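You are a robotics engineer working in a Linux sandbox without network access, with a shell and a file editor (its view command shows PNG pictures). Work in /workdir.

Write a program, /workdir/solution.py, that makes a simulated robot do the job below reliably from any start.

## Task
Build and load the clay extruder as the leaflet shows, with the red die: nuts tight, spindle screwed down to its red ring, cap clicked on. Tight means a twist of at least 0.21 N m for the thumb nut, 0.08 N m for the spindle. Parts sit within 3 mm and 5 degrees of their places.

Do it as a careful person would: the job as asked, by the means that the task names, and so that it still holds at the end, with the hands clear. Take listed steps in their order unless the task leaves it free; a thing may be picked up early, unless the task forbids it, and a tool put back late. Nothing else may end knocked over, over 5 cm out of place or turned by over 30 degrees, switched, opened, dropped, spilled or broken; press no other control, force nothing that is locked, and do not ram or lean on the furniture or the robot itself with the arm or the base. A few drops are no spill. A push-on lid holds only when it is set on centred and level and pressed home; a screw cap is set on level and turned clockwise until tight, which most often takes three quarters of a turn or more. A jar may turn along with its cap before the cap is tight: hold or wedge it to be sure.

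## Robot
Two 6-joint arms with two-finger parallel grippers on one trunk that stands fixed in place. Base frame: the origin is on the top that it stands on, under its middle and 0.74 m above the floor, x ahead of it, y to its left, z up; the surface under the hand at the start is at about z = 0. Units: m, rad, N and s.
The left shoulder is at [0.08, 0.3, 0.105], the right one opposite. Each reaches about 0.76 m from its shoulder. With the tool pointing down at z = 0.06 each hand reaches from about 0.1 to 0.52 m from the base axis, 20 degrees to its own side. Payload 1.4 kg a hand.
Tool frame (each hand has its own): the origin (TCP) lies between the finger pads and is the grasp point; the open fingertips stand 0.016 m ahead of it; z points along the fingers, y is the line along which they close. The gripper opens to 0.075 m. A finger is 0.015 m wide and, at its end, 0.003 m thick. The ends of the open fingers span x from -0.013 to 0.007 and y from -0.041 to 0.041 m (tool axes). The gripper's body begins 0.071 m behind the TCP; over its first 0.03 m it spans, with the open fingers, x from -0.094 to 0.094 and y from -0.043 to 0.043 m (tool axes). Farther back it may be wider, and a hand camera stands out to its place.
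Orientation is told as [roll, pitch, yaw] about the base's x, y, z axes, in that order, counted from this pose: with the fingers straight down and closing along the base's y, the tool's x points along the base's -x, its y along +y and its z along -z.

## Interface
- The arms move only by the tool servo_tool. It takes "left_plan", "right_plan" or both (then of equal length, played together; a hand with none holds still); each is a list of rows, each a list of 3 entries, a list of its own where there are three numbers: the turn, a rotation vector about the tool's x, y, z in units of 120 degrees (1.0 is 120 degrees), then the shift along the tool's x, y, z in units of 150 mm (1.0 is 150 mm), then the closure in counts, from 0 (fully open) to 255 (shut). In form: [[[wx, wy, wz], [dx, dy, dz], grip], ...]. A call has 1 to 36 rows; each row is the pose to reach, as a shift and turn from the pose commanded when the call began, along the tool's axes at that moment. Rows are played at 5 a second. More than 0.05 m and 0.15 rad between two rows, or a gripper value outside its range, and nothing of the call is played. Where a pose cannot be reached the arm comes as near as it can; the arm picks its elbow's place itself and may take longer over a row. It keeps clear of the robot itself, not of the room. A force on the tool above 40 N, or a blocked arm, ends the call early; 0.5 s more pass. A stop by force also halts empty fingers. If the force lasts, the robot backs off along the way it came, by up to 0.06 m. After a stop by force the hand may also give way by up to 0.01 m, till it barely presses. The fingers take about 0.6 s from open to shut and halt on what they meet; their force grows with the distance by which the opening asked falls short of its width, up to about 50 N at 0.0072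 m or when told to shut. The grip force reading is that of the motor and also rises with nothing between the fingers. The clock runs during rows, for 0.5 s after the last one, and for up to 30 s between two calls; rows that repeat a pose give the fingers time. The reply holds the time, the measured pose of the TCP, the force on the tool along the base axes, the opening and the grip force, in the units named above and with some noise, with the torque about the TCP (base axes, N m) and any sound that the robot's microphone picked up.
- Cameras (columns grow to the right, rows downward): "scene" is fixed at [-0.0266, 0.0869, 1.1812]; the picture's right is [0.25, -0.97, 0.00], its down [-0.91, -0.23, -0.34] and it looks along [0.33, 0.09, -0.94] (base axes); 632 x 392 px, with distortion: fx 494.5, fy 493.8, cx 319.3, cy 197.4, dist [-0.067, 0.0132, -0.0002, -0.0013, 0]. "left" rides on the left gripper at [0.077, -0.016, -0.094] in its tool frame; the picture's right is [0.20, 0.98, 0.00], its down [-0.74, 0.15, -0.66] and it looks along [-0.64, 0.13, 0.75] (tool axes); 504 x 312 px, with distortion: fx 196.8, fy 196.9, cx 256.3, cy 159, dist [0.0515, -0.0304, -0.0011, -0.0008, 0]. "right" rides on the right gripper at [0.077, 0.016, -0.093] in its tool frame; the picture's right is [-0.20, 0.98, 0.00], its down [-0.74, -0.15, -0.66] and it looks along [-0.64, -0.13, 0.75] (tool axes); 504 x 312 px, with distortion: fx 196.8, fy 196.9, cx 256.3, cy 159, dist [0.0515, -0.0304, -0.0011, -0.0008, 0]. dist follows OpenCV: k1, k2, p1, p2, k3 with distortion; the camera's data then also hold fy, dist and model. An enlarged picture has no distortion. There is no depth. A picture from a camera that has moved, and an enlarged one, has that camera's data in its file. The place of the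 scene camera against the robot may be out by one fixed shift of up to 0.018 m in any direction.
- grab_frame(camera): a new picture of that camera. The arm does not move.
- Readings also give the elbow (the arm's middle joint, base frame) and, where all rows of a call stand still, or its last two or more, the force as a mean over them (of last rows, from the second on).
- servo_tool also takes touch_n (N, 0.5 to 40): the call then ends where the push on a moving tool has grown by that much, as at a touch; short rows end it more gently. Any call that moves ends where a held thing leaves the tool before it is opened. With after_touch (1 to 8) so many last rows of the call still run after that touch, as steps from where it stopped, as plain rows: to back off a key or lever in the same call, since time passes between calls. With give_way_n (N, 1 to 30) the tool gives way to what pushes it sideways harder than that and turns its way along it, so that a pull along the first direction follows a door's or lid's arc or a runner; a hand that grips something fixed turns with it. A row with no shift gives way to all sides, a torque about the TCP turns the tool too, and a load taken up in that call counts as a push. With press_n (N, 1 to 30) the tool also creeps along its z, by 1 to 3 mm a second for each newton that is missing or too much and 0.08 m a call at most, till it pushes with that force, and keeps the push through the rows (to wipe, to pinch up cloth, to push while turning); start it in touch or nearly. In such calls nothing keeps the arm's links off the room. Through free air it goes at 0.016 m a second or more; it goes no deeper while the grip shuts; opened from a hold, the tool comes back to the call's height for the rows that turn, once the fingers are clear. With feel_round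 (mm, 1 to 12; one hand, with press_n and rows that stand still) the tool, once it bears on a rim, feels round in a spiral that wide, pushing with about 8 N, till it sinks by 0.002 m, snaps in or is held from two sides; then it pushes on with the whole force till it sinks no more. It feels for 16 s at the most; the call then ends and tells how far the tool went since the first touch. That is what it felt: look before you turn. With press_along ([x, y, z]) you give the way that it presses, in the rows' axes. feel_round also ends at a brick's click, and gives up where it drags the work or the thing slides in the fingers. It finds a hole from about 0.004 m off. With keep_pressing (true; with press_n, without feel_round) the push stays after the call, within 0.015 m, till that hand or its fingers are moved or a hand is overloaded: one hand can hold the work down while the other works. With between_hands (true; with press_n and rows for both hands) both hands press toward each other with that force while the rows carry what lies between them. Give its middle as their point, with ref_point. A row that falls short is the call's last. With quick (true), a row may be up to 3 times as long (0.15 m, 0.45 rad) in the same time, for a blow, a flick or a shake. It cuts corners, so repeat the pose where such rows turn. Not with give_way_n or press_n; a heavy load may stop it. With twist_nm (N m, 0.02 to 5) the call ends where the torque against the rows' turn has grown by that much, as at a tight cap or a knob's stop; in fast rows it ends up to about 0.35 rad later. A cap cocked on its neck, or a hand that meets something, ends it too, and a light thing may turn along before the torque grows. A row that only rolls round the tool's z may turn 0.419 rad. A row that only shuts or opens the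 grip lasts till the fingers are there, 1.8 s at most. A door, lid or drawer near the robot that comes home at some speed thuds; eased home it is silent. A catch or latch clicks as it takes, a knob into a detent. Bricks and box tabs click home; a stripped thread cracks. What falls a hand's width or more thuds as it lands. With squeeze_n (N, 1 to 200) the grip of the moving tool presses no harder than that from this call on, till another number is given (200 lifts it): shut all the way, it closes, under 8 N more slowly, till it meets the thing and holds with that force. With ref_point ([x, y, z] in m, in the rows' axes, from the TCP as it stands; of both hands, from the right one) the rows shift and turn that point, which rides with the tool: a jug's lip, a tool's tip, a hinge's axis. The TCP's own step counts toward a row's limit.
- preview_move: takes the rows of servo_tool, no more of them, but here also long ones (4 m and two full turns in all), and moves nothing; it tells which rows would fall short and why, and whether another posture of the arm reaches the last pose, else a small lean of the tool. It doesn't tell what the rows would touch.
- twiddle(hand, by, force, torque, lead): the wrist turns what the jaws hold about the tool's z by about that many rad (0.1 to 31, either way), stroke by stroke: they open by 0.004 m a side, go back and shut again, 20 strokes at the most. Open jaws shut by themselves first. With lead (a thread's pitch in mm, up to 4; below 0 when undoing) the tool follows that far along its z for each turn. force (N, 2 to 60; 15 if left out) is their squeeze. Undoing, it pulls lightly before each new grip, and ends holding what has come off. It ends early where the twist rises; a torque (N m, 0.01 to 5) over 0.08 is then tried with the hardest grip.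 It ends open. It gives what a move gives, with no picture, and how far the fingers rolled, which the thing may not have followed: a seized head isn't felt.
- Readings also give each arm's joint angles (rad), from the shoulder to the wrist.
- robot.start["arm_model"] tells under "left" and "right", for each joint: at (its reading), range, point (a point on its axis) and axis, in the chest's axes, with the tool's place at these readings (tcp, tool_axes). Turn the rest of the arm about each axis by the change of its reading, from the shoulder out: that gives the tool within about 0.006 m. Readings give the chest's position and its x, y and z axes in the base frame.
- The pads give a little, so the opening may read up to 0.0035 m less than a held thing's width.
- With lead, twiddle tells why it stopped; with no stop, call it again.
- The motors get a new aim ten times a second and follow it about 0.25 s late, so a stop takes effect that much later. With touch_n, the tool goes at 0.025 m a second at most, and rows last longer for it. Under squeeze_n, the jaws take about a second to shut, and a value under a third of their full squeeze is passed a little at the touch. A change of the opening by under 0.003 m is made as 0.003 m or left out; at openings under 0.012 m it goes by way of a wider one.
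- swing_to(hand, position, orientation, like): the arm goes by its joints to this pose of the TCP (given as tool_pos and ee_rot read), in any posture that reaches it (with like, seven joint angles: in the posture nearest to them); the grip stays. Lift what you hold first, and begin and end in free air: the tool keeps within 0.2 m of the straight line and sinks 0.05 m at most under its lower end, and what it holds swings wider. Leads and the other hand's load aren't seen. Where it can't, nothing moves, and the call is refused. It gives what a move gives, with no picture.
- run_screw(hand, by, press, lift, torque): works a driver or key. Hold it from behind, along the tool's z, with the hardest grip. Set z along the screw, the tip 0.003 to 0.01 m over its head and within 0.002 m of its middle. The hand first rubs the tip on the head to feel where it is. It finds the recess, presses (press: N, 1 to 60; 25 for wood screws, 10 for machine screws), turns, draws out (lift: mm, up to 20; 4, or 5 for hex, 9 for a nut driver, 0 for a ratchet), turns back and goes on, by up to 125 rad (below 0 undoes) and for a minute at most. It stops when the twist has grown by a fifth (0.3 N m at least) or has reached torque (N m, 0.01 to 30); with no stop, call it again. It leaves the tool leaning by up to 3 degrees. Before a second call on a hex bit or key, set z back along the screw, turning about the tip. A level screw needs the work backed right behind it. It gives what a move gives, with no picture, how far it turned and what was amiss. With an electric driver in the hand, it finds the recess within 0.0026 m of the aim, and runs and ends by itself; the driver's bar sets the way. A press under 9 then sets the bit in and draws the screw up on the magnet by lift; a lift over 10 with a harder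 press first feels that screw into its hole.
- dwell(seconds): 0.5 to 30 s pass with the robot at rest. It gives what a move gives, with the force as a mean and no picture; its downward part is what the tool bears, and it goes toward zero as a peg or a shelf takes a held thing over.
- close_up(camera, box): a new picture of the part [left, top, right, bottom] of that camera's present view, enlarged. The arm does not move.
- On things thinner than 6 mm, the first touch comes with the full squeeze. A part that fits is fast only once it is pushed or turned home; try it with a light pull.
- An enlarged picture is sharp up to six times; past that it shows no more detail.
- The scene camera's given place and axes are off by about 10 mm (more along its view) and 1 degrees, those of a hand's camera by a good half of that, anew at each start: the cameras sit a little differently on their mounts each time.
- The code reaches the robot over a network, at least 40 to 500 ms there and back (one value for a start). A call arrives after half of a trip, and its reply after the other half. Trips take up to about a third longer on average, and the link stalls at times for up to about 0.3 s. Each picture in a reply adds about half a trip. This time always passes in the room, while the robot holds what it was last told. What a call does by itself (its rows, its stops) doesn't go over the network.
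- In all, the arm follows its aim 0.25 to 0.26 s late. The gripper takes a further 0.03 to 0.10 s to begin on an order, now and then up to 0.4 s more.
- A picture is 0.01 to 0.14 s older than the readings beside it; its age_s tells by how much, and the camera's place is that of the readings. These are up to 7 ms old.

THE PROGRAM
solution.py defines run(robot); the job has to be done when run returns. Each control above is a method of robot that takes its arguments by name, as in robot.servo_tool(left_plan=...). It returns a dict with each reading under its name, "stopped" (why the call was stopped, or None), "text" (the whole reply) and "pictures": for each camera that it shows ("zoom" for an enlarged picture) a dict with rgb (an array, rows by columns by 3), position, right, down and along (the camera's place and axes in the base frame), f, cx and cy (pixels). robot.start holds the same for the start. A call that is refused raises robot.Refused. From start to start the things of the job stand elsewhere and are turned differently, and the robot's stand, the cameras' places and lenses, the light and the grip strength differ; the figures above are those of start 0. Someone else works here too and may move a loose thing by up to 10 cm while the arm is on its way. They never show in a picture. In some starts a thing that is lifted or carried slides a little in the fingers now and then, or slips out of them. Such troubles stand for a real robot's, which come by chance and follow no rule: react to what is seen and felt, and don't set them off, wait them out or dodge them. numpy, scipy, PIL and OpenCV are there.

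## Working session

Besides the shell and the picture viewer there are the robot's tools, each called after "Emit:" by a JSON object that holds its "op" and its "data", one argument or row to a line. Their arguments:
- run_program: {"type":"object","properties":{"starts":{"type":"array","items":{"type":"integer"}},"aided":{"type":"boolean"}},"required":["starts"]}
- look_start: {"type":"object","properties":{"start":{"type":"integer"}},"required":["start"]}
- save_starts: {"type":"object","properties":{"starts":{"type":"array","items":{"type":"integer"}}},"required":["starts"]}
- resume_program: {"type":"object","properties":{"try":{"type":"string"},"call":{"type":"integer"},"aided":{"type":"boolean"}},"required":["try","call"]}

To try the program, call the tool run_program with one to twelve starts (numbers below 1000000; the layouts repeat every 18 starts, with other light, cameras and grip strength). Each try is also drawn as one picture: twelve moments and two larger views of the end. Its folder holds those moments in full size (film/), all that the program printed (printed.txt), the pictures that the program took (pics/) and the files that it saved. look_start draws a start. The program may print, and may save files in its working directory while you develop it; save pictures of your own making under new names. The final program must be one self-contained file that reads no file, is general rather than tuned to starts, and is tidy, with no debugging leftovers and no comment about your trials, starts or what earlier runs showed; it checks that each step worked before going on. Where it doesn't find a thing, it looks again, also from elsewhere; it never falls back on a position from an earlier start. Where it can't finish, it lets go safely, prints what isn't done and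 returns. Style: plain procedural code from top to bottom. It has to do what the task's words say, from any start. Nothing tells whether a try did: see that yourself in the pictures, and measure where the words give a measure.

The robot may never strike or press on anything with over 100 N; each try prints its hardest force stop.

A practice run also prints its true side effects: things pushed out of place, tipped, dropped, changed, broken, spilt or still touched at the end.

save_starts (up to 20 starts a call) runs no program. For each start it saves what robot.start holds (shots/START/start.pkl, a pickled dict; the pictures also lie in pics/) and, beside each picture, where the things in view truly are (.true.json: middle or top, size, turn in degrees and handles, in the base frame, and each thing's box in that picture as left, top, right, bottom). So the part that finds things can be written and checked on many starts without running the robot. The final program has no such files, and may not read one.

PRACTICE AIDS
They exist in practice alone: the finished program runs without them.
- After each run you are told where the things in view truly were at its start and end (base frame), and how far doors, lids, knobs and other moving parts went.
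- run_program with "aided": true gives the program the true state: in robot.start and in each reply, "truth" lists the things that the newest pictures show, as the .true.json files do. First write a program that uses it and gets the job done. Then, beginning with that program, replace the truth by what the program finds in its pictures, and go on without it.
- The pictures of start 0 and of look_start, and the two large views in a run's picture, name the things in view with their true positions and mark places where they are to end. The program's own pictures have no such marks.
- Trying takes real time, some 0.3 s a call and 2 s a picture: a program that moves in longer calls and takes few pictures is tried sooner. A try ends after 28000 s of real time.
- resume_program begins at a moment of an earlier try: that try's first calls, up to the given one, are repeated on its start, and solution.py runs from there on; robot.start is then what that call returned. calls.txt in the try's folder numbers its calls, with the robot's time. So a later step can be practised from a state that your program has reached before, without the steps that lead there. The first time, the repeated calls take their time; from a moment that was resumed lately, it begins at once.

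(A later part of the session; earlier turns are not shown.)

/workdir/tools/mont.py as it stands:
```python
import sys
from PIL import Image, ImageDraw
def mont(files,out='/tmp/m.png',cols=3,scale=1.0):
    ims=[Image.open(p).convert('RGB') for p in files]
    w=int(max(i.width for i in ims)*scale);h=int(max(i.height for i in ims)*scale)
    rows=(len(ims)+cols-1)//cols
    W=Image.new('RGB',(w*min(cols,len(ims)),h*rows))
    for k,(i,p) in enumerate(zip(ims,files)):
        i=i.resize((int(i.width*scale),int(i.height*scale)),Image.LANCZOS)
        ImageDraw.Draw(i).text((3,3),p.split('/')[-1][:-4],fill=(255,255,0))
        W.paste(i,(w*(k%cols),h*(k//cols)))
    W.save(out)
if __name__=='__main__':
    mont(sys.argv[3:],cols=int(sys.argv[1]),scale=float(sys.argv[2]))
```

```bash
cd /workdir && cat src/C_job.py
```

```text
# ---------------------------------------------------------------- the job

def get_ready(robot):
    """Swings both arms out of the scene camera's way, finds the things and returns the arm nearest to the stand."""
    arms = [new_arm(robot, hand) for hand in ('left', 'right')]
    survey = dict(arms[0])
    for arm in arms:
        rise(arm, .18)
    for swing in (1.9, 1.2, 0):
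        for arm in arms:
            follow(arm, divide(motors(arm), parked(arm, swing)))
        survey['reply'] = arms[1]['reply']
        scan(survey, 'scene')
        if not set(missing(survey)) - {'bag', 'block', 'green die', 'yellow die'}:
            break
    stands = [thing for thing in survey['things'] if thing['kind'] == 'stand']
    if not stands:
        raise Setback('the stand is not to be seen')
    stands[0]['pose'] = shift(*stands[0]['pose'][:3, 3]) @ spin(2, wrapped(heading(stands[0]['pose']), np.pi))
    arms.sort(key=lambda arm: norm(arm['foot'][:2, 3] - stands[0]['pose'][:2, 3]))
    follow(arms[1], divide(motors(arms[1]), parked(arms[1])))
    arms[0].update(things=survey['things'], bare=survey['bare'], stand=stands[0])
    return arms[0]


def take_stock(arm):
    """Finds the parts that the scene camera has missed, while the stand is still bare."""
    for kind in FREE:
        search(arm, kind, COUNTS[kind])


def confirm(arm, thing, seat, tolerance=.005):
    """Checks by sight that a listed part is at its seat, if need be from a second place.

    The arm's sag is least known in its reach ahead, so the whole stand is moved part of the way to where the part is seen.
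    """
    kind = thing['kind']
    for again in (False, True):
        if again:
            point_camera(arm, apply(seat, [0, 0, height_of(kind)]), .06, .13)
        found = inspect(arm, thing, seat)
        above = found['pose'][2, 3] - seat[2, 3]
        if found['score'] > .65 and -.006 < above < tolerance and found['pose'][2, 2] > np.cos(.09):
            thing['pose'], ahead = seat, np.clip(found['pose'][0, 3] - seat[0, 3], -.004, .004)
            for other in arm['things']:
                if other.get('seated') or other is arm['stand']:
                    other['pose'] = shift(.35 * ahead) @ other['pose']
            return
    if thing is not arm['thread']:
        forget(arm, thing)
    elif found['score'] > .65:
        thing['pose'][2, 3] = thing['end'] + above
    raise Setback(f'the {kind} is not seen at its seat')


def insert(arm, kind, height, guide):
    """Takes a part and lowers it along the stand's middle to this height. Returns its seat and the tool's pose there."""
    seat = stand_of(arm) @ shift(z=height)
    seat = seat @ spin(2, take(arm, kind, seat))
    goal = bring(arm, seat, guide)
    lower(arm, goal)
    return seat, goal


def seat_die(arm):
    seat, _ = insert(arm, 'die', .052, arm['stand'])
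    leave(arm)
    confirm(arm, list_seated(arm, 'die', seat), seat)


def seat_barrel(arm):
    seat, _ = insert(arm, 'barrel', .062, arm['stand'])
    leave(arm)
    confirm(arm, list_seated(arm, 'barrel', seat), seat)


def bore_lightness(arm):
    """How light the barrel's mouth looks against its rim."""
    rings = [apply(stand_of(arm), [(r * np.cos(a), r * np.sin(a), .147) for a in ALL_ROUND]) for r in (.019, .026)]
    view = look(arm, arm['hand'], rings[1], .01) or look(arm, arm['hand'])
    bore, rim = np.median(sample(view['smooth'], pixels(view, np.array(rings))).mean(-1), 1)
    return bore / rim


def load_slug(arm):
    insert(arm, 'slug', .134, arm['stand'])
    leave(arm)
    if bore_lightness(arm) > .8:
        raise Setback('the slug has not gone down the barrel')
    list_seated(arm, 'slug', stand_of(arm) @ shift(z=.068 + .03 * len(seated(arm, 'slug'))))


def centre_slugs(arm):
    """The slugs come to rest anywhere in the bore; moved to and fro within its play, the barrel nudges them to the middle."""
    barrel, gap = seated(arm, 'barrel')[0], .066
    goal = stand_of(arm) @ shift(z=.062) @ grip_pose('barrel', 0, np.radians(40))
    set_gap(arm, gap)
    travel(arm, joints_for(arm, leaned(arm, shift(z=.03) @ goal)))
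    plumb(arm, goal, .03, 0)
    settle(arm, goal)
    set_gap(arm, 0, squeeze_n=GRIPS['barrel'][3])
    middle = tool_now(arm)
    for way in (.0034, 0), (0, .004):
        for share in (-1, 1, -.5, 0):
            settle(arm, shift(*np.multiply(way, share)) @ middle, .0005 + .0013 * abs(share), 3)
    set_gap(arm, gap)
    rise(arm, .02)
    found = inspect(arm, barrel, barrel['pose'])
    if found['score'] > .65 and found['pose'][2, 2] < np.cos(.06):
        raise Setback('the barrel stands cocked')


def seat_piston(arm):
    seat, _ = insert(arm, 'piston', .128, arm['stand'])
    leave(arm)
    if bore_lightness(arm) < .8:
        raise Setback('the piston is not level with the mouth of the barrel')
    list_seated(arm, 'piston', seat)


def seat_crosshead(arm):
    """The wrist cannot hold it level that high, so it is started on the studs with a lean and slides down when let go."""
    stand = stand_of(arm)
    yaw = take(arm, 'crosshead', stand @ shift(z=.19) @ spin(1, -.22) @ spin(2, np.pi / 2))
    held = arm['held']['pose']
    tool = leaned(arm, stand @ shift(z=.199) @ spin(2, np.pi / 2 + yaw) @ inverse(held), held[:3, 3])
    lower(arm, bring(arm, shift(z=-FREE['crosshead'][0]) @ tool @ held, arm['stand']))
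    leave(arm)
    seat = stand @ shift(z=.167) @ spin(2, np.pi / 2)
    confirm(arm, list_seated(arm, 'crosshead', seat), seat, .008)


def screw_in(arm, kind, seat):
    """Screws a part of this kind down to the seat; one that is already on its thread is gripped again there."""
    if not arm['thread']:
        start_thread(arm, kind, seat, seated(arm, 'crosshead')[0] if kind == 'spindle' else None)
    screw_down(arm, arm['thread'])


def fasten_nut(arm):
    first = all(nut is arm['thread'] for nut in seated(arm, 'nut'))
    seat = stand_of(arm) @ shift(0, POST if first else -POST, .181)
    screw_in(arm, 'nut', seat)
    leave(arm)
    confirm(arm, arm['thread'], seat, .003)
    arm['thread'] = None


def ring_height(arm):
    """How far above the crosshead the spindle's red ring ends."""
    crosshead = seated(arm, 'crosshead')[0]
    top = apply(crosshead['pose'], [0, 0, .014])
    top = top + seen_shift(arm, crosshead, top)
    view = look(arm, arm['hand'], [top], .025) or look(arm, arm['hand'])
    facing, heights = (view['pose'][:3, 3] - top) * [1, 1, 0], np.arange(-.004, .022, .00025)
    tints = sample(view['tint'], pixels(view, top + .006 * facing / norm(facing) + heights[:, None] * [0, 0, 1])[None])[0]
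    return heights[tints[:, 0] > TINTS['red'][0] / 2].max(initial=-np.inf)


def fasten_spindle(arm):
    seat = stand_of(arm) @ shift(z=.1655)
    screw_in(arm, 'spindle', seat)
    ring = ring_height(arm)
    if not -.002 < ring < .0068:
        arm['thread']['pose'][2, 3] = arm['thread']['end'] + max(ring - .0025, 0)
        raise Setback('the red ring of the spindle is not at the crosshead')
    leave(arm)
    arm['thread'] = None


def seat_handle(arm):
    seat, _ = insert(arm, 'handle', .2385, seated(arm, 'crosshead')[0])
    leave(arm)
    confirm(arm, list_seated(arm, 'handle', seat), seat)


def square_handle(arm):
    """Turns the handle in line with the crosshead: the open fingertips push its wings until both touch."""
    handle, square = seated(arm, 'handle')[0], stand_of(arm) @ shift(z=.2385) @ spin(2, np.pi / 2)
    fingertips = spin(1, -.63) @ DOWNWARD @ shift(.006, 0, -.016)
    back, near, touch = [stand_of(arm) @ shift(x, 0, .2435) @ fingertips for x in (-.06, -.02, -.0045)]
    travel(arm, joints_for(arm, back))
    set_gap(arm, .055)
    settle(arm, back, .0015)
    glide(arm, near, .004)
    glide(arm, touch, .002)
    settle(arm, touch, tries=2)
    glide(arm, near)
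    glide(arm, shift(z=.02) @ back)
    found, handle['pose'] = inspect(arm, handle, square), square
    if found['score'] < .5 or abs(wrapped(heading(found['pose']) - heading(square), np.pi)) > .07:
        raise Setback('the handle is not in line with the crosshead')


def click_cap(arm):
    seat, goal = insert(arm, 'cap', .258, seated(arm, 'crosshead')[0])
    arm['heard'] = ''
    for push in (8, 13, 18, 24, 30, 34):
        follow(arm, aims_for(arm, [goal]), push=push)
        if 'snap' in arm['heard'] or 'click' in arm['heard']:
            break
    else:
        follow(arm, aims_for(arm, [goal]), push=-5)
        if tool_now(arm)[2, 3] > goal[2, 3] + .005:
            raise Setback('the cap does not click on')
    glide(arm, goal)
    leave(arm)
    confirm(arm, list_seated(arm, 'cap', seat), shift(z=-.001) @ seat)


def recover(arm):
    """Frees the hand after a setback, and looks where a part that it has lost may have fallen."""
    held = arm['held']
    if held and arm['thread']:
        leave(arm)
    elif held and is_holding(arm):
        if norm((tool_now(arm) - stand_of(arm))[:2, 3]) < .08:
            rise(arm, FREE[held['kind']][1])
        put_aside(arm)
    elif held:
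        arm['held'] = None
        arm['fallen'].add(upright(held['kind']))
        call(arm, 'dwell', seconds=2)
        overlook(arm, tool_now(arm)[:3, 3])


def attempt(arm, step, tries=8):
    """Carries out a step, again after each setback. Returns whether it worked."""
    arm['barred'] = []
    for number in range(tries):
        try:
            if number:
                recover(arm)
            step(arm)
            return True
        except Setback as setback:
            print(f'Setback: {setback}.')
    return False


STEPS = (('the red die', seat_die), ('the barrel', seat_barrel), ('the first slug', load_slug),
         ('the second slug', load_slug), ('the centring of the slugs', centre_slugs), ('the piston', seat_piston),
         ('the crosshead', seat_crosshead), ('the first nut', fasten_nut), ('the second nut', fasten_nut),
         ('the spindle', fasten_spindle), ('the handle', seat_handle), ('the turn of the handle', square_handle),
         ('the cap', click_cap))


def stand_back(arm):
    recover(arm)
    travel(arm, parked(arm, 1.2))


def open_hand(arm):
    set_gap(arm, .075)


def run(robot):
    try:
        arm = get_ready(robot)
    except Setback as setback:
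        print(f'Nothing is done: {setback}.')
        return
    undone = [name for name, _ in STEPS]
    if attempt(arm, calibrate):
        attempt(arm, take_stock, 1)
        for name, step in STEPS:
            if attempt(arm, step):
                undone.remove(name)
            elif step not in (centre_slugs, square_handle):
                break
    if not attempt(arm, stand_back, 2):
        attempt(arm, open_hand, 1)
    print('Not done: ' + ', '.join(undone) + '.' if undone else 'The extruder is built and loaded.')
```

```bash
cd /workdir && cat src/4_arm.py src/5_motion.py src/7_route.py
```

```text
# ---------------------------------------------------------------- the arm's kinematics and errors

LOW = np.array([-2.5, -1.536, .58, -1.536, -1.536, -2.059])
HIGH = np.array([2.5, 2.059, 3.054, 1.536, 1.536, 2.059])
UPPER_ARM, FOREARM, WRIST, HAND = .264, (.245, 0, .06), .074, (-.044, 0, -.1663)
DOWNWARD = np.diag([-1., 1, -1, 1])
LEFT_CAMERA = dict(position=(.077, -.016, -.093), right=(.2032, .9791, .0009), down=(-.7384, .1539, -.6566),
                   along=(-.643, .1328, .7542))
# What the readings do not show, as (typical value, spread); the calibration estimates it.
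ERRORS = dict(offset=([0] * 6, [.002] + [.04] * 5), mount=([0] * 6, [.008, .008, .012] + [.008] * 3),
              base=([0, 0, -.003, 0, -.015, 0], [1e-5, 1e-5, .004, .005, .006, 1e-5]),
              sag=([.001, .002, .007, .014], [.001, .001, .003, .006]), slack=([.003] * 4, [.002] * 4),
              play=([0] * 6, [.002, 1e-5, 1e-5, 1e-5, .001, .001]), stand=([0] * 3, [.05, .05, .1]))


def links(joints):
    """Frames of the upper arm, the forearm, the wrist and the tool, from the arm's foot."""
    q = np.moveaxis(np.asarray(joints), -1, 0)
    upper = spin(2, q[0]) @ shift(.02) @ spin(1, q[1])
    fore = upper @ shift(z=UPPER_ARM) @ spin(1, q[2] - np.pi / 2)
    wrist = fore @ shift(*FOREARM) @ spin(1, q[3] - np.pi / 2)
    return upper, fore, wrist, wrist @ shift(z=-WRIST) @ spin(0, q[4]) @ spin(2, q[5]) @ shift(*HAND) @ DOWNWARD


def foot_of(hand):
    return shift(.06, .3 if hand == 'left' else -.3, .105)


def base_of(arm):
    return arm['foot'] @ frame(*np.split(arm['errors']['base'], 2))


def tool_at(arm, joints):
    return base_of(arm) @ links(joints)[3]


def solve_links(tool):
    """Joint angles for one tool pose from the arm's foot, or an array of them; NaN where the arm is too short."""
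    hand = tool @ DOWNWARD @ inverse(shift(*HAND))
    x, y, z = np.moveaxis(hand[..., :3, 3], -1, 0)
    yaw = np.arctan2(y, x)
    local = spin(2, -yaw) @ hand
    pitch = np.arctan2(local[..., 0, 2], local[..., 2, 2])
    out, up = np.hypot(x, y) - .02 + WRIST * np.sin(pitch), z + WRIST * np.cos(pitch)
    fore = norm(FOREARM)
    cosine = (out ** 2 + up ** 2 - UPPER_ARM ** 2 - fore ** 2) / (2 * UPPER_ARM * fore)
    bend = np.arccos(np.where(abs(cosine) < 1, cosine, np.nan))
    shoulder = np.arctan2(out, up) - np.arctan2(fore * np.sin(bend), UPPER_ARM + fore * cosine)
    elbow = bend + np.arctan2(FOREARM[2], FOREARM[0])
    return np.stack([yaw, shoulder, elbow, wrapped(pitch + np.pi - shoulder - elbow),
                     -np.arcsin(np.clip(local[..., 1, 2], -1, 1)), np.arctan2(local[..., 1, 0], local[..., 1, 1])], -1)


def joints_for(arm, tool):
    return solve_links(inverse(base_of(arm)) @ tool)


def jacobian(joints):
    """Shift and turn of the TCP, in base axes, for each radian of each joint."""
    tools = links(joints + np.eye(7, 6, -1) * 1e-6)[3]
    return np.c_[tools[1:, :3, 3] - tools[0, :3, 3], rotvec(tools[1:] @ inverse(tools[0]))].T / 1e-6


def burden(joints):
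    """The torques of the arm's own weight on its joints."""
    upper, fore, wrist, tool = links(joints)
    outward = spin(2, np.asarray(joints)[..., 0])[..., :3, 0]
    mass = (tool @ [-.04, 0, -.11, 1])[..., :3]
    points = upper[..., :3, 3], fore[..., :3, 3], wrist[..., :3, 3], mass
    shoulder, elbow, pitch, hand = [(point * outward).sum(-1) for point in points]
    sideways = (np.cross(mass - (wrist @ [0, 0, -WRIST, 1])[..., :3], [0, 0, -1]) * wrist[..., :3, 0]).sum(-1)
    return 9.8 * np.stack([0 * hand, 1.2 * elbow + .9 * (pitch + hand) - 3 * shoulder, .9 * (pitch + hand - 2 * elbow),
                           .9 * (hand - pitch), .7 * sideways, 0 * hand], -1)


def bending(arm, joints):
    """How far the true joints lie from the motors: fixed offsets, and sag and slack under the arm's weight."""
    torque, errors = burden(joints), arm['errors']
    return errors['offset'] + torque * np.pad(errors['sag'], 1) + np.tanh(torque / .05) * np.pad(errors['slack'], 1)


def true_joints(arm, motor_angles, way):
    return motor_angles + bending(arm, motor_angles) + arm['errors']['play'] * way


def motors_for(arm, joints):
    return joints - bending(arm, joints - arm['errors']['offset'])


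def limits(arm):
    """The least and the greatest joint angles; the shoulder stays short of the mast, behind which the hand would be trapped."""
    low, high = LOW + arm['errors']['offset'], HIGH + arm['errors']['offset']
    low[0], high[0] = (-1.7, high[0]) if arm['hand'] == 'left' else (low[0], 1.7)
    return low, high


def leeway(arm, joints):
    """Distance to the nearest joint limit, negative where the joints cannot be reached."""
    low, high = limits(arm)
    return np.nan_to_num(np.minimum(joints - low, high - joints).min(-1), nan=-1.)


def mount_of(arm):
    mount = axes_of(LEFT_CAMERA)
    if arm['hand'] == 'right':
        mount = np.diag([1, -1, 1, 1]) @ mount @ np.diag([-1, 1, 1, 1])
    return mount @ frame(*np.split(arm['errors']['mount'], 2))


def reading(arm, name):
    return np.array(arm['reply'][arm['hand'] + '_' + name])


def motors(arm):
    """The motors' angles; they follow from the tool's reading more finely than they are read themselves."""
    q, side = reading(arm, 'joint angles'), np.sign(arm['foot'][1, 3])
    coarse = np.array([-side * q[0], q[1], q[3], q[4], side * (q[5] - np.pi / 2), side * q[6]])
    tool = frame(reading(arm, 'tool_pos'), Rotation.from_euler('xyz', reading(arm, 'ee_rot')).as_rotvec()) @ DOWNWARD
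    fine = solve_links(inverse(arm['foot']) @ tool)
    return fine if abs(fine - coarse).max() < .006 else coarse


def joints_now(arm):
    return true_joints(arm, motors(arm), arm['way'])


def tool_now(arm):
    return tool_at(arm, joints_now(arm))
# ---------------------------------------------------------------- moving the soft joints

STICTION = np.array([8, 7, 10, 15, 17, 17]) / 1000  # how far a joint trails its aim, and more for each N m of burden
RUBBING = np.array([0, 2, 1.6, 5, 25, 0]) / 1000
DROOP = np.array([0, .1, .5, 1, 10, 0]) / 1000
STIFFNESS = np.array([80, 80, 70, 11, 9, 8])
WEIGHTS = dict(die=.3, barrel=1.85, slug=.7, piston=.8, crosshead=1.6, nut=.5, spindle=1., handle=.3, cap=.05)


def new_arm(robot, hand):
    arm = dict(robot=robot, hand=hand, foot=foot_of(hand), reply=robot.start, grip=0,
               way=np.zeros(6), errors={name: np.array(value, float) for name, (value, _) in ERRORS.items()},
               lenses=robot.start['pictures'], scene=axes_of(robot.start['pictures']['scene']), things=[], doubted=[],
               fallen=set(), bare=np.zeros((0, 3)), held=None, thread=None, stiction=STICTION, heard='', barred=[],
               dice=np.random.default_rng(0))
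    anchor(arm)
    return arm


def call(arm, control, **arguments):
    """Uses one of the robot's controls, keeps its readings and sounds, and notes which way each motor last turned."""
    before = motors(arm)
    try:
        arm['reply'] = getattr(arm['robot'], control)(**arguments)
    except arm['robot'].Refused as refusal:
        raise Setback(f'a move was refused ({refusal})')
    arm['heard'] += str(arm['reply'].get('heard', ''))
    arm['way'] = np.clip(arm['way'] + (motors(arm) - before) / .002, -1, 1)
    return arm['reply']


def anchor(arm):
    """Makes the commanded pose known by commanding the place where the arm stands; if refused, after the next move."""
    arm['aim'] = np.clip(motors(arm), LOW + .01, HIGH - .01)
    tool = arm['foot'] @ links(arm['aim'])[3]
    angles = Rotation.from_matrix((tool @ DOWNWARD)[:3, :3]).as_euler('xyz')
    try:
        call(arm, 'swing_to', hand=arm['hand'], position=tool[:3, 3].tolist(), orientation=angles.tolist())
        arm['anchored'] = True
    except Setback:
        arm['anchored'] = False


def divide(start, goal, step=.04, turn=.12):
    """Evenly spaced joint rows from start to goal with no more than this shift and turn of the tool in each."""
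    ends = links(np.linspace(start, goal, 21))[3]
    moves = inverse(ends[:-1]) @ ends[1:]
    count = 20 * max(norm(moves[:, :3, 3], axis=1).max() / step, norm(rotvec(moves), axis=1).max() / turn)
    return list(np.linspace(start, goal, int(count) + 2)[1:])


def play(arm, aims, **options):
    """Plays rows of motor angles. Returns why the arm stopped early, or None."""
    aims = list(np.clip(aims, LOW + .002, HIGH - .002))
    aims = [row for a, b in zip([arm['aim']] + aims, aims) for row in divide(a, b, .049, .148)]
    for first in range(0, len(aims), 36):
        batch = aims[first:first + 36]
        moves = inverse(links(arm['aim'])[3]) @ links(batch)[3]
        rows = [[(rotvec(move) / np.radians(120)).tolist(), (move[:3, 3] / .15).tolist(), arm['grip']] for move in moves]
        reply = call(arm, 'servo_tool', **{arm['hand'] + '_plan': rows}, **options)
        arm['aim'] = batch[-1]
        stopped = reply['stopped'] or ('out of reach' if 'out of reach' in reply['text'] else None)
        if stopped == 'out of reach':
            failed = min(norm(np.array(batch) - motors(arm), axis=1).argmin() + 2, len(batch) - 1)
            arm['barred'].append(true_joints(arm, batch[failed], 0))
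        if stopped:
            anchor(arm)
            return stopped
    if not arm['anchored']:
        anchor(arm)
    return None


def strain(arm, joints, push, twist):
    """How far the motors must aim beyond the joints to bear the held part, push it down and twist it clockwise."""
    if not arm['held']:
        return np.zeros(6)
    force = np.array([0, 0, WEIGHTS[upright(arm['held']['kind'])] - push])
    lever = links(joints)[3][:3, :3] @ middle_of(arm['held'])
    return jacobian(joints).T @ np.r_[force, np.cross(lever, force) - [0, 0, twist]] / STIFFNESS


def follow(arm, path, push=0., twist=0., **options):
    """Moves the motors along a path, leading each joint by its friction so that it arrives, and learns that friction."""
    path = np.array([motors(arm)] + list(path))
    steps, whole, torques = np.diff(path, axis=0), path[-1] - path[0], burden(path[1:])
    ways = np.where(abs(steps) > .002, np.sign(steps), np.sign(whole) * (abs(whole) > .0015))
    plain = np.array([row + strain(arm, row, push, twist) for row in path[1:]]) - DROOP * torques
    aims = list(plain + ways * (arm['stiction'] + RUBBING * abs(torques)))
    stopped = play(arm, aims + [aims[-1]] * 2 + [plain[-1]], **options)
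    if not (stopped or push or twist):
        short = np.clip((path[-1] - motors(arm)) * ways[-1], -.01, .01) * (whole * ways[-1] > .04)
        arm['stiction'] = np.clip(arm['stiction'] + .15 * short, STICTION / 3, STICTION * 2)
    return stopped


def between(start, goal, step=.01):
    """Tool poses along the straight line from start to goal."""
    turn = rotvec(inverse(start) @ goal)
    count = int(max(norm(goal[:3, 3] - start[:3, 3]) / step, norm(turn) / .1)) + 1
    shares = np.linspace(0, 1, count + 1)[1:]
    return np.array([shift(*(goal - start)[:3, 3] * share) @ start @ frame(turn=turn * share) for share in shares])


def aims_for(arm, tools):
    joints = joints_for(arm, np.array(tools))
    if leeway(arm, joints).min() < -.02:
        raise Setback('a pose is out of reach')
    return motors_for(arm, joints)


def glide(arm, goal, step=.01, **options):
    """Moves the tool in a straight line."""
    return follow(arm, aims_for(arm, between(tool_now(arm), goal, step)), **options)


def settle(arm, goal, tolerance=.0007, tries=7):
    """Repeats a move until the fingertips stand at the goal, to twice the tolerance in height."""
    for _ in range(tries):
        tool = tool_now(arm)
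        if norm((tool - goal)[:3] @ [0, 0, .016, 1] * [1, 1, .5]) < tolerance and norm(rotvec(inverse(goal) @ tool)) < .012:
            break
        follow(arm, aims_for(arm, [goal]))


def set_gap(arm, gap, **options):
    """Opens or shuts the fingers. Returns the gap that they reach."""
    arm['grip'] = int(np.clip(round(255 * (1 - gap / .075)), 0, 255))
    play(arm, [arm['aim']] * 3, **options)
    return reading(arm, 'finger_gap')
# ---------------------------------------------------------------- keeping clear of things

GUARD = [rod('black', 33, 0, 78)]  # round the seated barrel, which a brush would cock
CARRY = .05  # the height at which parts are carried over the table
HAND_BALLS = np.array([(x, y, -91, 20) for x in (-74, -54, -34, -14) for y in (-23, 0, 23)]
                      + [(-44, 0, -125, 35), (-44, 0, -150, 35)]
                      + [(20, 0, -112, 11), (42, 0, -112, 11), (62, 0, -108, 11)]) / 1000


def finger_balls(gap):
    balls = []
    for z in (14.5, 8, 0, -11, -24, -37, -50, -60, -69):
        low, high, thick = [np.interp(-z, *np.array(FINGER).T[[0, i]] * [[-1], [1]]) for i in (1, 2, 3)]
        for x in np.linspace(low + thick / 2, high - thick / 2, 4):
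            balls += [(x, side * (500 * gap + thick / 2), z, thick / 2) for side in (-1, 1)]
    return np.array(balls) / 1000


def filling(solids, pose):
    """Balls (x, y, z, radius) that roughly fill a body."""
    balls = []
    for part in solids:
        radius = np.clip(part['half'].min(), .005, .012)
        axes = [np.linspace(-1, 1, int(2 * half / radius / 1.5) + 1) * max(half - radius, 0) for half in part['half']]
        centres = np.stack(np.meshgrid(*axes), -1).reshape(-1, 3)
        if part['radius']:
            centres[:, :2] /= np.maximum(norm(centres[:, :2], axis=1) / max(part['radius'] - radius, 1e-4), 1)[:, None]
        if part['half'][2] > .001:
            balls += [(*centre, radius) for centre in apply(pose, centres + part['middle'])]
    return np.array(balls)


def tool_balls(arm, gap, held=None):
    """The hand, with the thing that it holds, as balls in the tool's frame."""
    balls = [finger_balls(gap), HAND_BALLS, [(.083, -.017 * np.sign(arm['foot'][1, 3]), -.102, .02)]]
    return np.vstack(balls + ([filling(SHAPES[held['kind']], held['pose'])] if held else []))


def in_the_way(arm, but=None):
    """The bodies to keep clear of; a thing that was not seen again counts until it is found."""
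    return bodies(arm['things'] + arm['doubted'], but) + [(GUARD, barrel['pose']) for barrel in seated(arm, 'barrel')]


def distance_to(solids, pose, points):
    """Distance of points from a body, negative inside."""
    local, nearest = apply(inverse(pose), points), np.inf
    for part in solids:
        if part['half'][2] > .001:
            x, y, z = np.moveaxis(abs(local - part['middle']) - part['half'] + np.array([1, 1, 0]) * part['radius'], -1, 0)
            flat = np.hypot(np.maximum(x, 0), np.maximum(y, 0)) + np.minimum(np.maximum(x, y), 0) - part['radius']
            nearest = np.minimum(nearest, np.hypot(np.maximum(flat, 0), np.maximum(z, 0)) + np.minimum(np.maximum(flat, z), 0))
    return nearest


def placed(poses, points):
    """Points of a link for each of its poses."""
    return np.array(points)[:, :3] @ poses[:, :3, :3].transpose(0, 2, 1) + poses[:, None, :3, 3]


def arm_balls(frames, balls):
    """Middles and radii of the balls that fill the hand, the wrist and, as the last four, the forearm."""
    _, fore, wrist, tool = frames
    points = [placed(tool, balls), placed(wrist, [(0, 0, 0), (0, 0, -WRIST), (.05, 0, -WRIST)]),
              placed(fore, [(x, 0, .06) for x in (.04, .09, .14, .19)])]
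    return np.concatenate(points, 1), np.r_[balls[:, 3], [.045] * 3, [.035] * 4]


def own_room(arm, frames, balls):
    """The room between the arm and the mast, its own foot and its upper arm."""
    (points, radii), (upper, fore, _, _) = arm_balls(frames, balls), frames
    fixed = np.minimum(distance_to(MAST, np.eye(4), points), distance_to(FOOT, arm['foot'], points))
    folded = norm(points[:, :-4, None] - placed(upper, [(0, 0, z) for z in (.06, .12, .18)])[:, None], axis=-1).min(-1) - .038
    return np.min([(fixed - radii).min(1), (folded - radii[:-4]).min(1), norm(fore[:, :2, 3], axis=1) - .12], 0)


def clearance(arm, joints, balls, obstacles, floor=0.):
    """For rows of joint angles, the room between the arm and the obstacles, the table at that floor, and the robot itself."""
    joints = np.atleast_2d(joints)
    reached = leeway(arm, joints) > .02
    room = np.full(len(joints), -1.)
    if not reached.any():
        return room
    frames = base_of(arm) @ np.array(links(joints[reached]))
    points, radii = arm_balls(frames, balls)
    height = points[..., 2] - radii
    nearest = radii + np.minimum(height - floor, 5 * height + .012)
    for solids, pose in obstacles:
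        near = norm(points - pose[:3, 3], axis=-1) < norm(corners(solids), axis=1).max() + .12
        nearest[near] = np.minimum(nearest[near], distance_to(solids, pose, points[near]))
    as_read = arm['foot'] @ np.array(links(motors_for(arm, joints[reached])))  # the robot guards itself by its motors' angles
    itself = np.minimum(own_room(arm, frames, balls), own_room(arm, as_read, balls) - .002)
    room[reached] = np.minimum((nearest - radii).min(1), 2.5 * itself)  # the robot's own place is known better
    for barred in arm['barred']:
        room[reached] = np.minimum(room[reached], .2 * (norm(joints[reached] - barred, axis=1) - .15))
    return room


def hazard(arm, joints):
    """How badly a held part would land from here: from high up, tilted, or on other things."""
    if not arm['held']:
        return np.zeros(joints.shape[:-1])
    kind, parts = arm['held']['kind'], tool_at(arm, joints) @ arm['held']['pose']
    tilt = np.arccos(np.clip(parts[..., 2, 2], -1, 1)) * (kind not in LYING)
    open_table = cv2.distanceTransform(np.uint8(~covered(arm['things'])), cv2.DIST_L2, 3) * CELL
    above_things = np.clip(2 - open_table[cells_of(parts[..., :2, 3])] / .025, 0, 1)
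    return np.maximum(parts[..., 2, 3] - CARRY, 0) / .025 + tilt / .1 + 3 * above_things


def waypoints(arm, start, goal, spread):
    """Random joint angles round the way from start to goal; most of them keep a held part level and low."""
    dice, count = arm['dice'], 300
    joints = start + dice.choice(np.linspace(0, 1, 5), (count, 1)) * (goal - start) + dice.normal(0, spread, (count, 6))
    if not arm['held']:
        return joints
    parts = tool_at(arm, joints) @ arm['held']['pose']
    if arm['held']['kind'] not in LYING:
        parts[:, :3, :3] = spin(2, np.arctan2(parts[:, 1, 0], parts[:, 0, 0]))[:, :3, :3]
    parts[:, 2, 3] = CARRY + dice.choice([0, 0, 0, .02, .05, .1, .15], count)
    return np.where(dice.random((count, 1)) < spread / 3, joints, joints_for(arm, parts @ inverse(arm['held']['pose'])))


def route(arm, goal, balls, obstacles, margin):
    """Joint waypoints to the goal that keep the margin, except near ends that lie closer. None if there is no way."""
    low, high = limits(arm)
    ends = np.clip([joints_now(arm), goal], low + .025, high - .025)
    room, tools = clearance(arm, ends, balls, obstacles) - .003, tool_at(arm, ends)

    def clear(rows, floor=0.):
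        away = norm(tool_at(arm, rows)[:, None, :3, 3] - tools[:, :3, 3], axis=-1)
        allowed = np.maximum(room + .2 * np.maximum(away - .035, 0), away - .07)
        return clearance(arm, rows, balls, obstacles, floor) > np.minimum(margin, allowed.min(1))

    exits = joints_for(arm, np.array([leaned(arm, shift(z=up) @ tool @ shift(z=-back)) for tool in tools
                                      for up, back in ((.025, 0), (.06, 0), (.1, 0), (0, .05), (0, .1))]))
    nodes, tested = np.vstack([ends, exits[clear(exits)]]), {}
    for spread, neighbours in ((.15 if arm['held'] else 0, 999), (.25, 40), (.3, 24), (.4, 16), (.6, 8)):
        if spread:
            fresh = np.vstack([waypoints(arm, *ends, spread * share) for share in (1, 2)])
            nodes = np.vstack([nodes, arm['dice'].permutation(fresh[clear(fresh, .01 if arm['held'] else .06)])[:60]])
        steps = nodes[:, None] - nodes
        risk = hazard(arm, np.array([nodes + share * steps for share in (.15, .5, .85)])).mean(0)
        lengths = norm(steps * [2, 2, 2, 1, 1, .5], axis=-1)
        for (a, b), free in tested.items():
            lengths[a, b] = lengths[a, b] if free else np.inf
        near = lengths.argsort(1).argsort(1) <= neighbours
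        lengths = np.where(near | near.T, lengths * (1 + risk) + .2, np.inf)
        for _ in range(200):
            before = dijkstra(lengths, indices=1, return_predecessors=True)[1]
            path = [0]
            while path[-1] > -1 and path[-1] != 1:
                path.append(before[path[-1]])
            if path[-1] != 1:
                break
            for a, b in zip(path, path[1:]):
                if (a, b) not in tested:
                    tested[a, b] = tested[b, a] = clear(np.array(divide(nodes[a], nodes[b], .012, .06))).all()
                if not tested[a, b]:
                    lengths[a, b] = lengths[b, a] = np.inf
                    break
            else:
                return list(nodes[path[1:]])
    return None


def travel(arm, goal, margin=.025):
    """Moves through free air to these joint angles, at half the speed with a part in the hand."""
    if leeway(arm, goal) < 0:
        raise Setback('a pose is out of reach')
    balls, pace = tool_balls(arm, reading(arm, 'finger_gap'), arm['held']), (.02, .06) if arm['held'] else (.04, .12)
    for share in (1, .5, .3):
        path = route(arm, goal, balls, in_the_way(arm), margin * share)
        if path:
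            aims = [motors(arm)] + list(motors_for(arm, np.array(path)))
            stopped = follow(arm, [row for a, b in zip(aims, aims[1:]) for row in divide(a, b, *pace)])
            if stopped:
                raise Setback(f'the arm was stopped on its way ({stopped})')
            return
    raise Setback('there is no clear way for the arm')


def leaned(arm, tool, point=(0, 0, 0)):
    """The tool's pose, leaned about one of its points no more than the wrist needs: ahead, or outward off to the side."""
    pivot = apply(tool, point)
    outward = np.arctan2(*(pivot - arm['foot'][:3, 3])[1::-1])
    hinge = shift(*pivot) @ spin(2, outward - np.clip(outward, -.55, .55))
    options = hinge @ spin(1, -np.arange(0, 1.2, .01)) @ inverse(hinge) @ tool
    return options[np.argmax(leeway(arm, joints_for(arm, options)) > .03)]


def plumb(arm, tool, start, end):
    """Moves the hand straight up or down, from one height above this pose to another."""
    heights = np.linspace(start, end, int(abs(end - start) / .012) + 2)[1:]
    return follow(arm, aims_for(arm, [leaned(arm, shift(z=z) @ tool) for z in heights]))


def rise(arm, height):
    return plumb(arm, tool_now(arm), 0, height)


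def parked(arm, swing=1.9):
    """The arm swung to its own side with the hand high; it is drawn in when it points at the table."""
    shoulder = 0 if swing > 1.5 else -.45
    return np.array([swing * np.sign(arm['foot'][1, 3]), shoulder, 1 - shoulder, 1.3, 0, 0])
```

```bash
cd /workdir && ls runs/073_start84 | head; wc -l runs/073_start84/calls.txt runs/073_start89/calls.txt; tail -n 30 runs/073_start89/calls.txt | cut -c1-260; cat dev/t2.py; cat dev/harness.py | head -60
```

```text
calls.txt
film
film.png
pics
printed.txt
solution.py
 1642 runs/073_start84/calls.txt
  792 runs/073_start89/calls.txt
 2434 total
763 887.2 s close_up
764 887.8 s close_up
765 888.4 s close_up
766 889.0 s close_up
767 890.3 s close_up
768 891.5 s close_up
769 892.6 s close_up
770 900.8 s servo_tool
771 910.1 s servo_tool
772 910.1 s close_up
773 912.0 s servo_tool
774 913.6 s servo_tool
775 915.0 s servo_tool
776 916.7 s servo_tool
777 918.5 s servo_tool
778 918.6 s close_up
779 928.0 s servo_tool
780 929.8 s servo_tool
781 931.1 s servo_tool
782 932.6 s servo_tool
783 934.6 s servo_tool
784 934.6 s close_up
785 938.9 s servo_tool
786 955.7 s servo_tool
787 972.5 s servo_tool
788 989.2 s servo_tool
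789 1007.6 s servo_tool
790 1025.0 s servo_tool
791 1042.4 s servo_tool
792 1060.9 s servo_tool
_candidates=candidates
def candidates(view,kind,*a):
    r=_candidates(view,kind,*a)
    if kind=='tipped barrel': print('  cand',kind,[(middle_of(dict(kind=kind,pose=p))*1e3).round()[:2].tolist() for p in r])
    return r
def run(robot):
    arm=load(robot,'070_start73/state_03.pkl');anchor(arm)
    forget(arm,loose(arm,'barrel')[0]);arm['fallen'].add('barrel')
    overlook(arm,tool_now(arm)[:3,3])
    attempt(arm,seat_barrel,2)
run=guarded(run)
import pickle,time,os,traceback
np.set_printoptions(precision=1,suppress=True,linewidth=200)
def save(arm,name):
    call(arm,'dwell',seconds=.5)
    pickle.dump({k:v for k,v in arm.items() if k!='robot'},open(f'state_{name}.pkl','wb'));print('== saved',name,'t',arm['reply']['time'])
def load(robot,path):
    arm=pickle.load(open('/workdir/runs/'+path,'rb'));arm.update(robot=robot,reply=robot.start);arm.setdefault('fallen',set());return arm
def mm(T): return (T[:3,3]*1e3).round(1)
def off(T,G): return np.r_[(T-G)[:3,3]*1e3,np.degrees(rotvec(T@inverse(G)))].round(1)
ARMS=[]
_new_arm=new_arm
def new_arm(*a):
    ARMS.append(_new_arm(*a));return ARMS[-1]
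_load=load
def load(*a):
    ARMS.append(_load(*a));return ARMS[-1]
def guarded(f):
    def run(robot):
        try: f(robot)
        except Exception:
            print(''.join(traceback.format_exc().splitlines(True)[-9:]))
            for arm in ARMS:
                if 'stand' in arm: pickle.dump({k:v for k,v in arm.items() if k!='robot'},open('state_crash.pkl','wb'))
    return run
import builtins
def print(*a,**k):
    with open('log.txt','a') as f: builtins.print(*a,**k,file=f)
```

```bash
cd /workdir && cat runs/073_start89/printed.txt | head -3; grep -v close_up runs/073_start89/calls.txt | tail -n 60 | awk '{printf "%s:%s:%s  ",$1,$2,$4} END{print ""}'; ls runs/073_start89/pics | tail -n 30 | tr '\n' ' '; cat tools/pt.py
```

```text
Setback: the arm was stopped on its way (stopped in row 9 (left hand): the held thing left the tool; the commanded pose is now the measured one).
Setback: the slug is not to be found.
Setback: there is no clear way for the arm.
473:582.6:servo_tool  474:583.8:servo_tool  480:589.7:servo_tool  481:590.9:servo_tool  489:597.6:servo_tool  490:598.8:servo_tool  510:616.4:servo_tool  511:619.8:servo_tool  525:634.5:servo_tool  539:648.4:servo_tool  540:649.5:servo_tool  555:662.6:servo_tool  556:663.8:servo_tool  571:679.8:servo_tool  572:681.0:servo_tool  589:702.5:servo_tool  590:703.6:servo_tool  605:721.7:servo_tool  606:722.9:servo_tool  618:731.8:servo_tool  619:733.0:servo_tool  635:744.5:servo_tool  636:745.7:servo_tool  651:759.8:servo_tool  652:761.0:servo_tool  667:775.2:servo_tool  668:776.4:servo_tool  674:784.7:servo_tool  675:785.9:servo_tool  684:797.4:servo_tool  685:798.6:servo_tool  699:816.8:servo_tool  700:817.9:servo_tool  711:827.5:servo_tool  712:828.6:servo_tool  725:844.3:servo_tool  726:845.5:servo_tool  740:861.4:servo_tool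  754:881.0:servo_tool  755:882.2:servo_tool  770:900.8:servo_tool  771:910.1:servo_tool  773:912.0:servo_tool  774:913.6:servo_tool  775:915.0:servo_tool  776:916.7:servo_tool  777:918.5:servo_tool  779:928.0:servo_tool  780:929.8:servo_tool  781:931.1:servo_tool  782:932.6:servo_tool  783:934.6:servo_tool  785:938.9:servo_tool  786:955.7:servo_tool  787:972.5:servo_tool  788:989.2:servo_tool  789:1007.6:servo_tool  790:1025.0:servo_tool  791:1042.4:servo_tool  792:1060.9:servo_tool  
809_zoom.json 809_zoom.png 810_zoom.json 810_zoom.png 811_zoom.json 811_zoom.png 812_zoom.json 812_zoom.png 813_zoom.json 813_zoom.png 814_zoom.json 814_zoom.png 815_zoom.json 815_zoom.png 816_zoom.json 816_zoom.png 817_zoom.json 817_zoom.png 818_zoom.json 818_zoom.png 819_zoom.json 819_zoom.png 820_zoom.json 820_zoom.png 824_zoom.json 824_zoom.png 830_zoom.json 830_zoom.png 836_zoom.json 836_zoom.png # pics of a run between two times: pt.py RUN t0 t1 [cols scale]
import sys,glob,re,subprocess
run,t0,t1=sys.argv[1],float(sys.argv[2]),float(sys.argv[3])
C=[l.split() for l in open(f'runs/{run}/calls.txt')]
P=sorted(glob.glob(f'runs/{run}/pics/*_zoom.png'),key=lambda f:int(re.search(r'/(\d+)_',f.split('pics')[1])[1]))
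Z=[c for c in C if c[3]=='close_up']
print(len(P),len(Z))
F=[p for p,c in zip(P,Z) if t0<=float(c[1])<=t1];print([(c[0],c[1],p.split('/')[-1][:-9]) for p,c in zip(P,Z) if t0<=float(c[1])<=t1])
subprocess.run(['python3','tools/mont.py',*(sys.argv[4:6] or ['4','.8']),*F])
```

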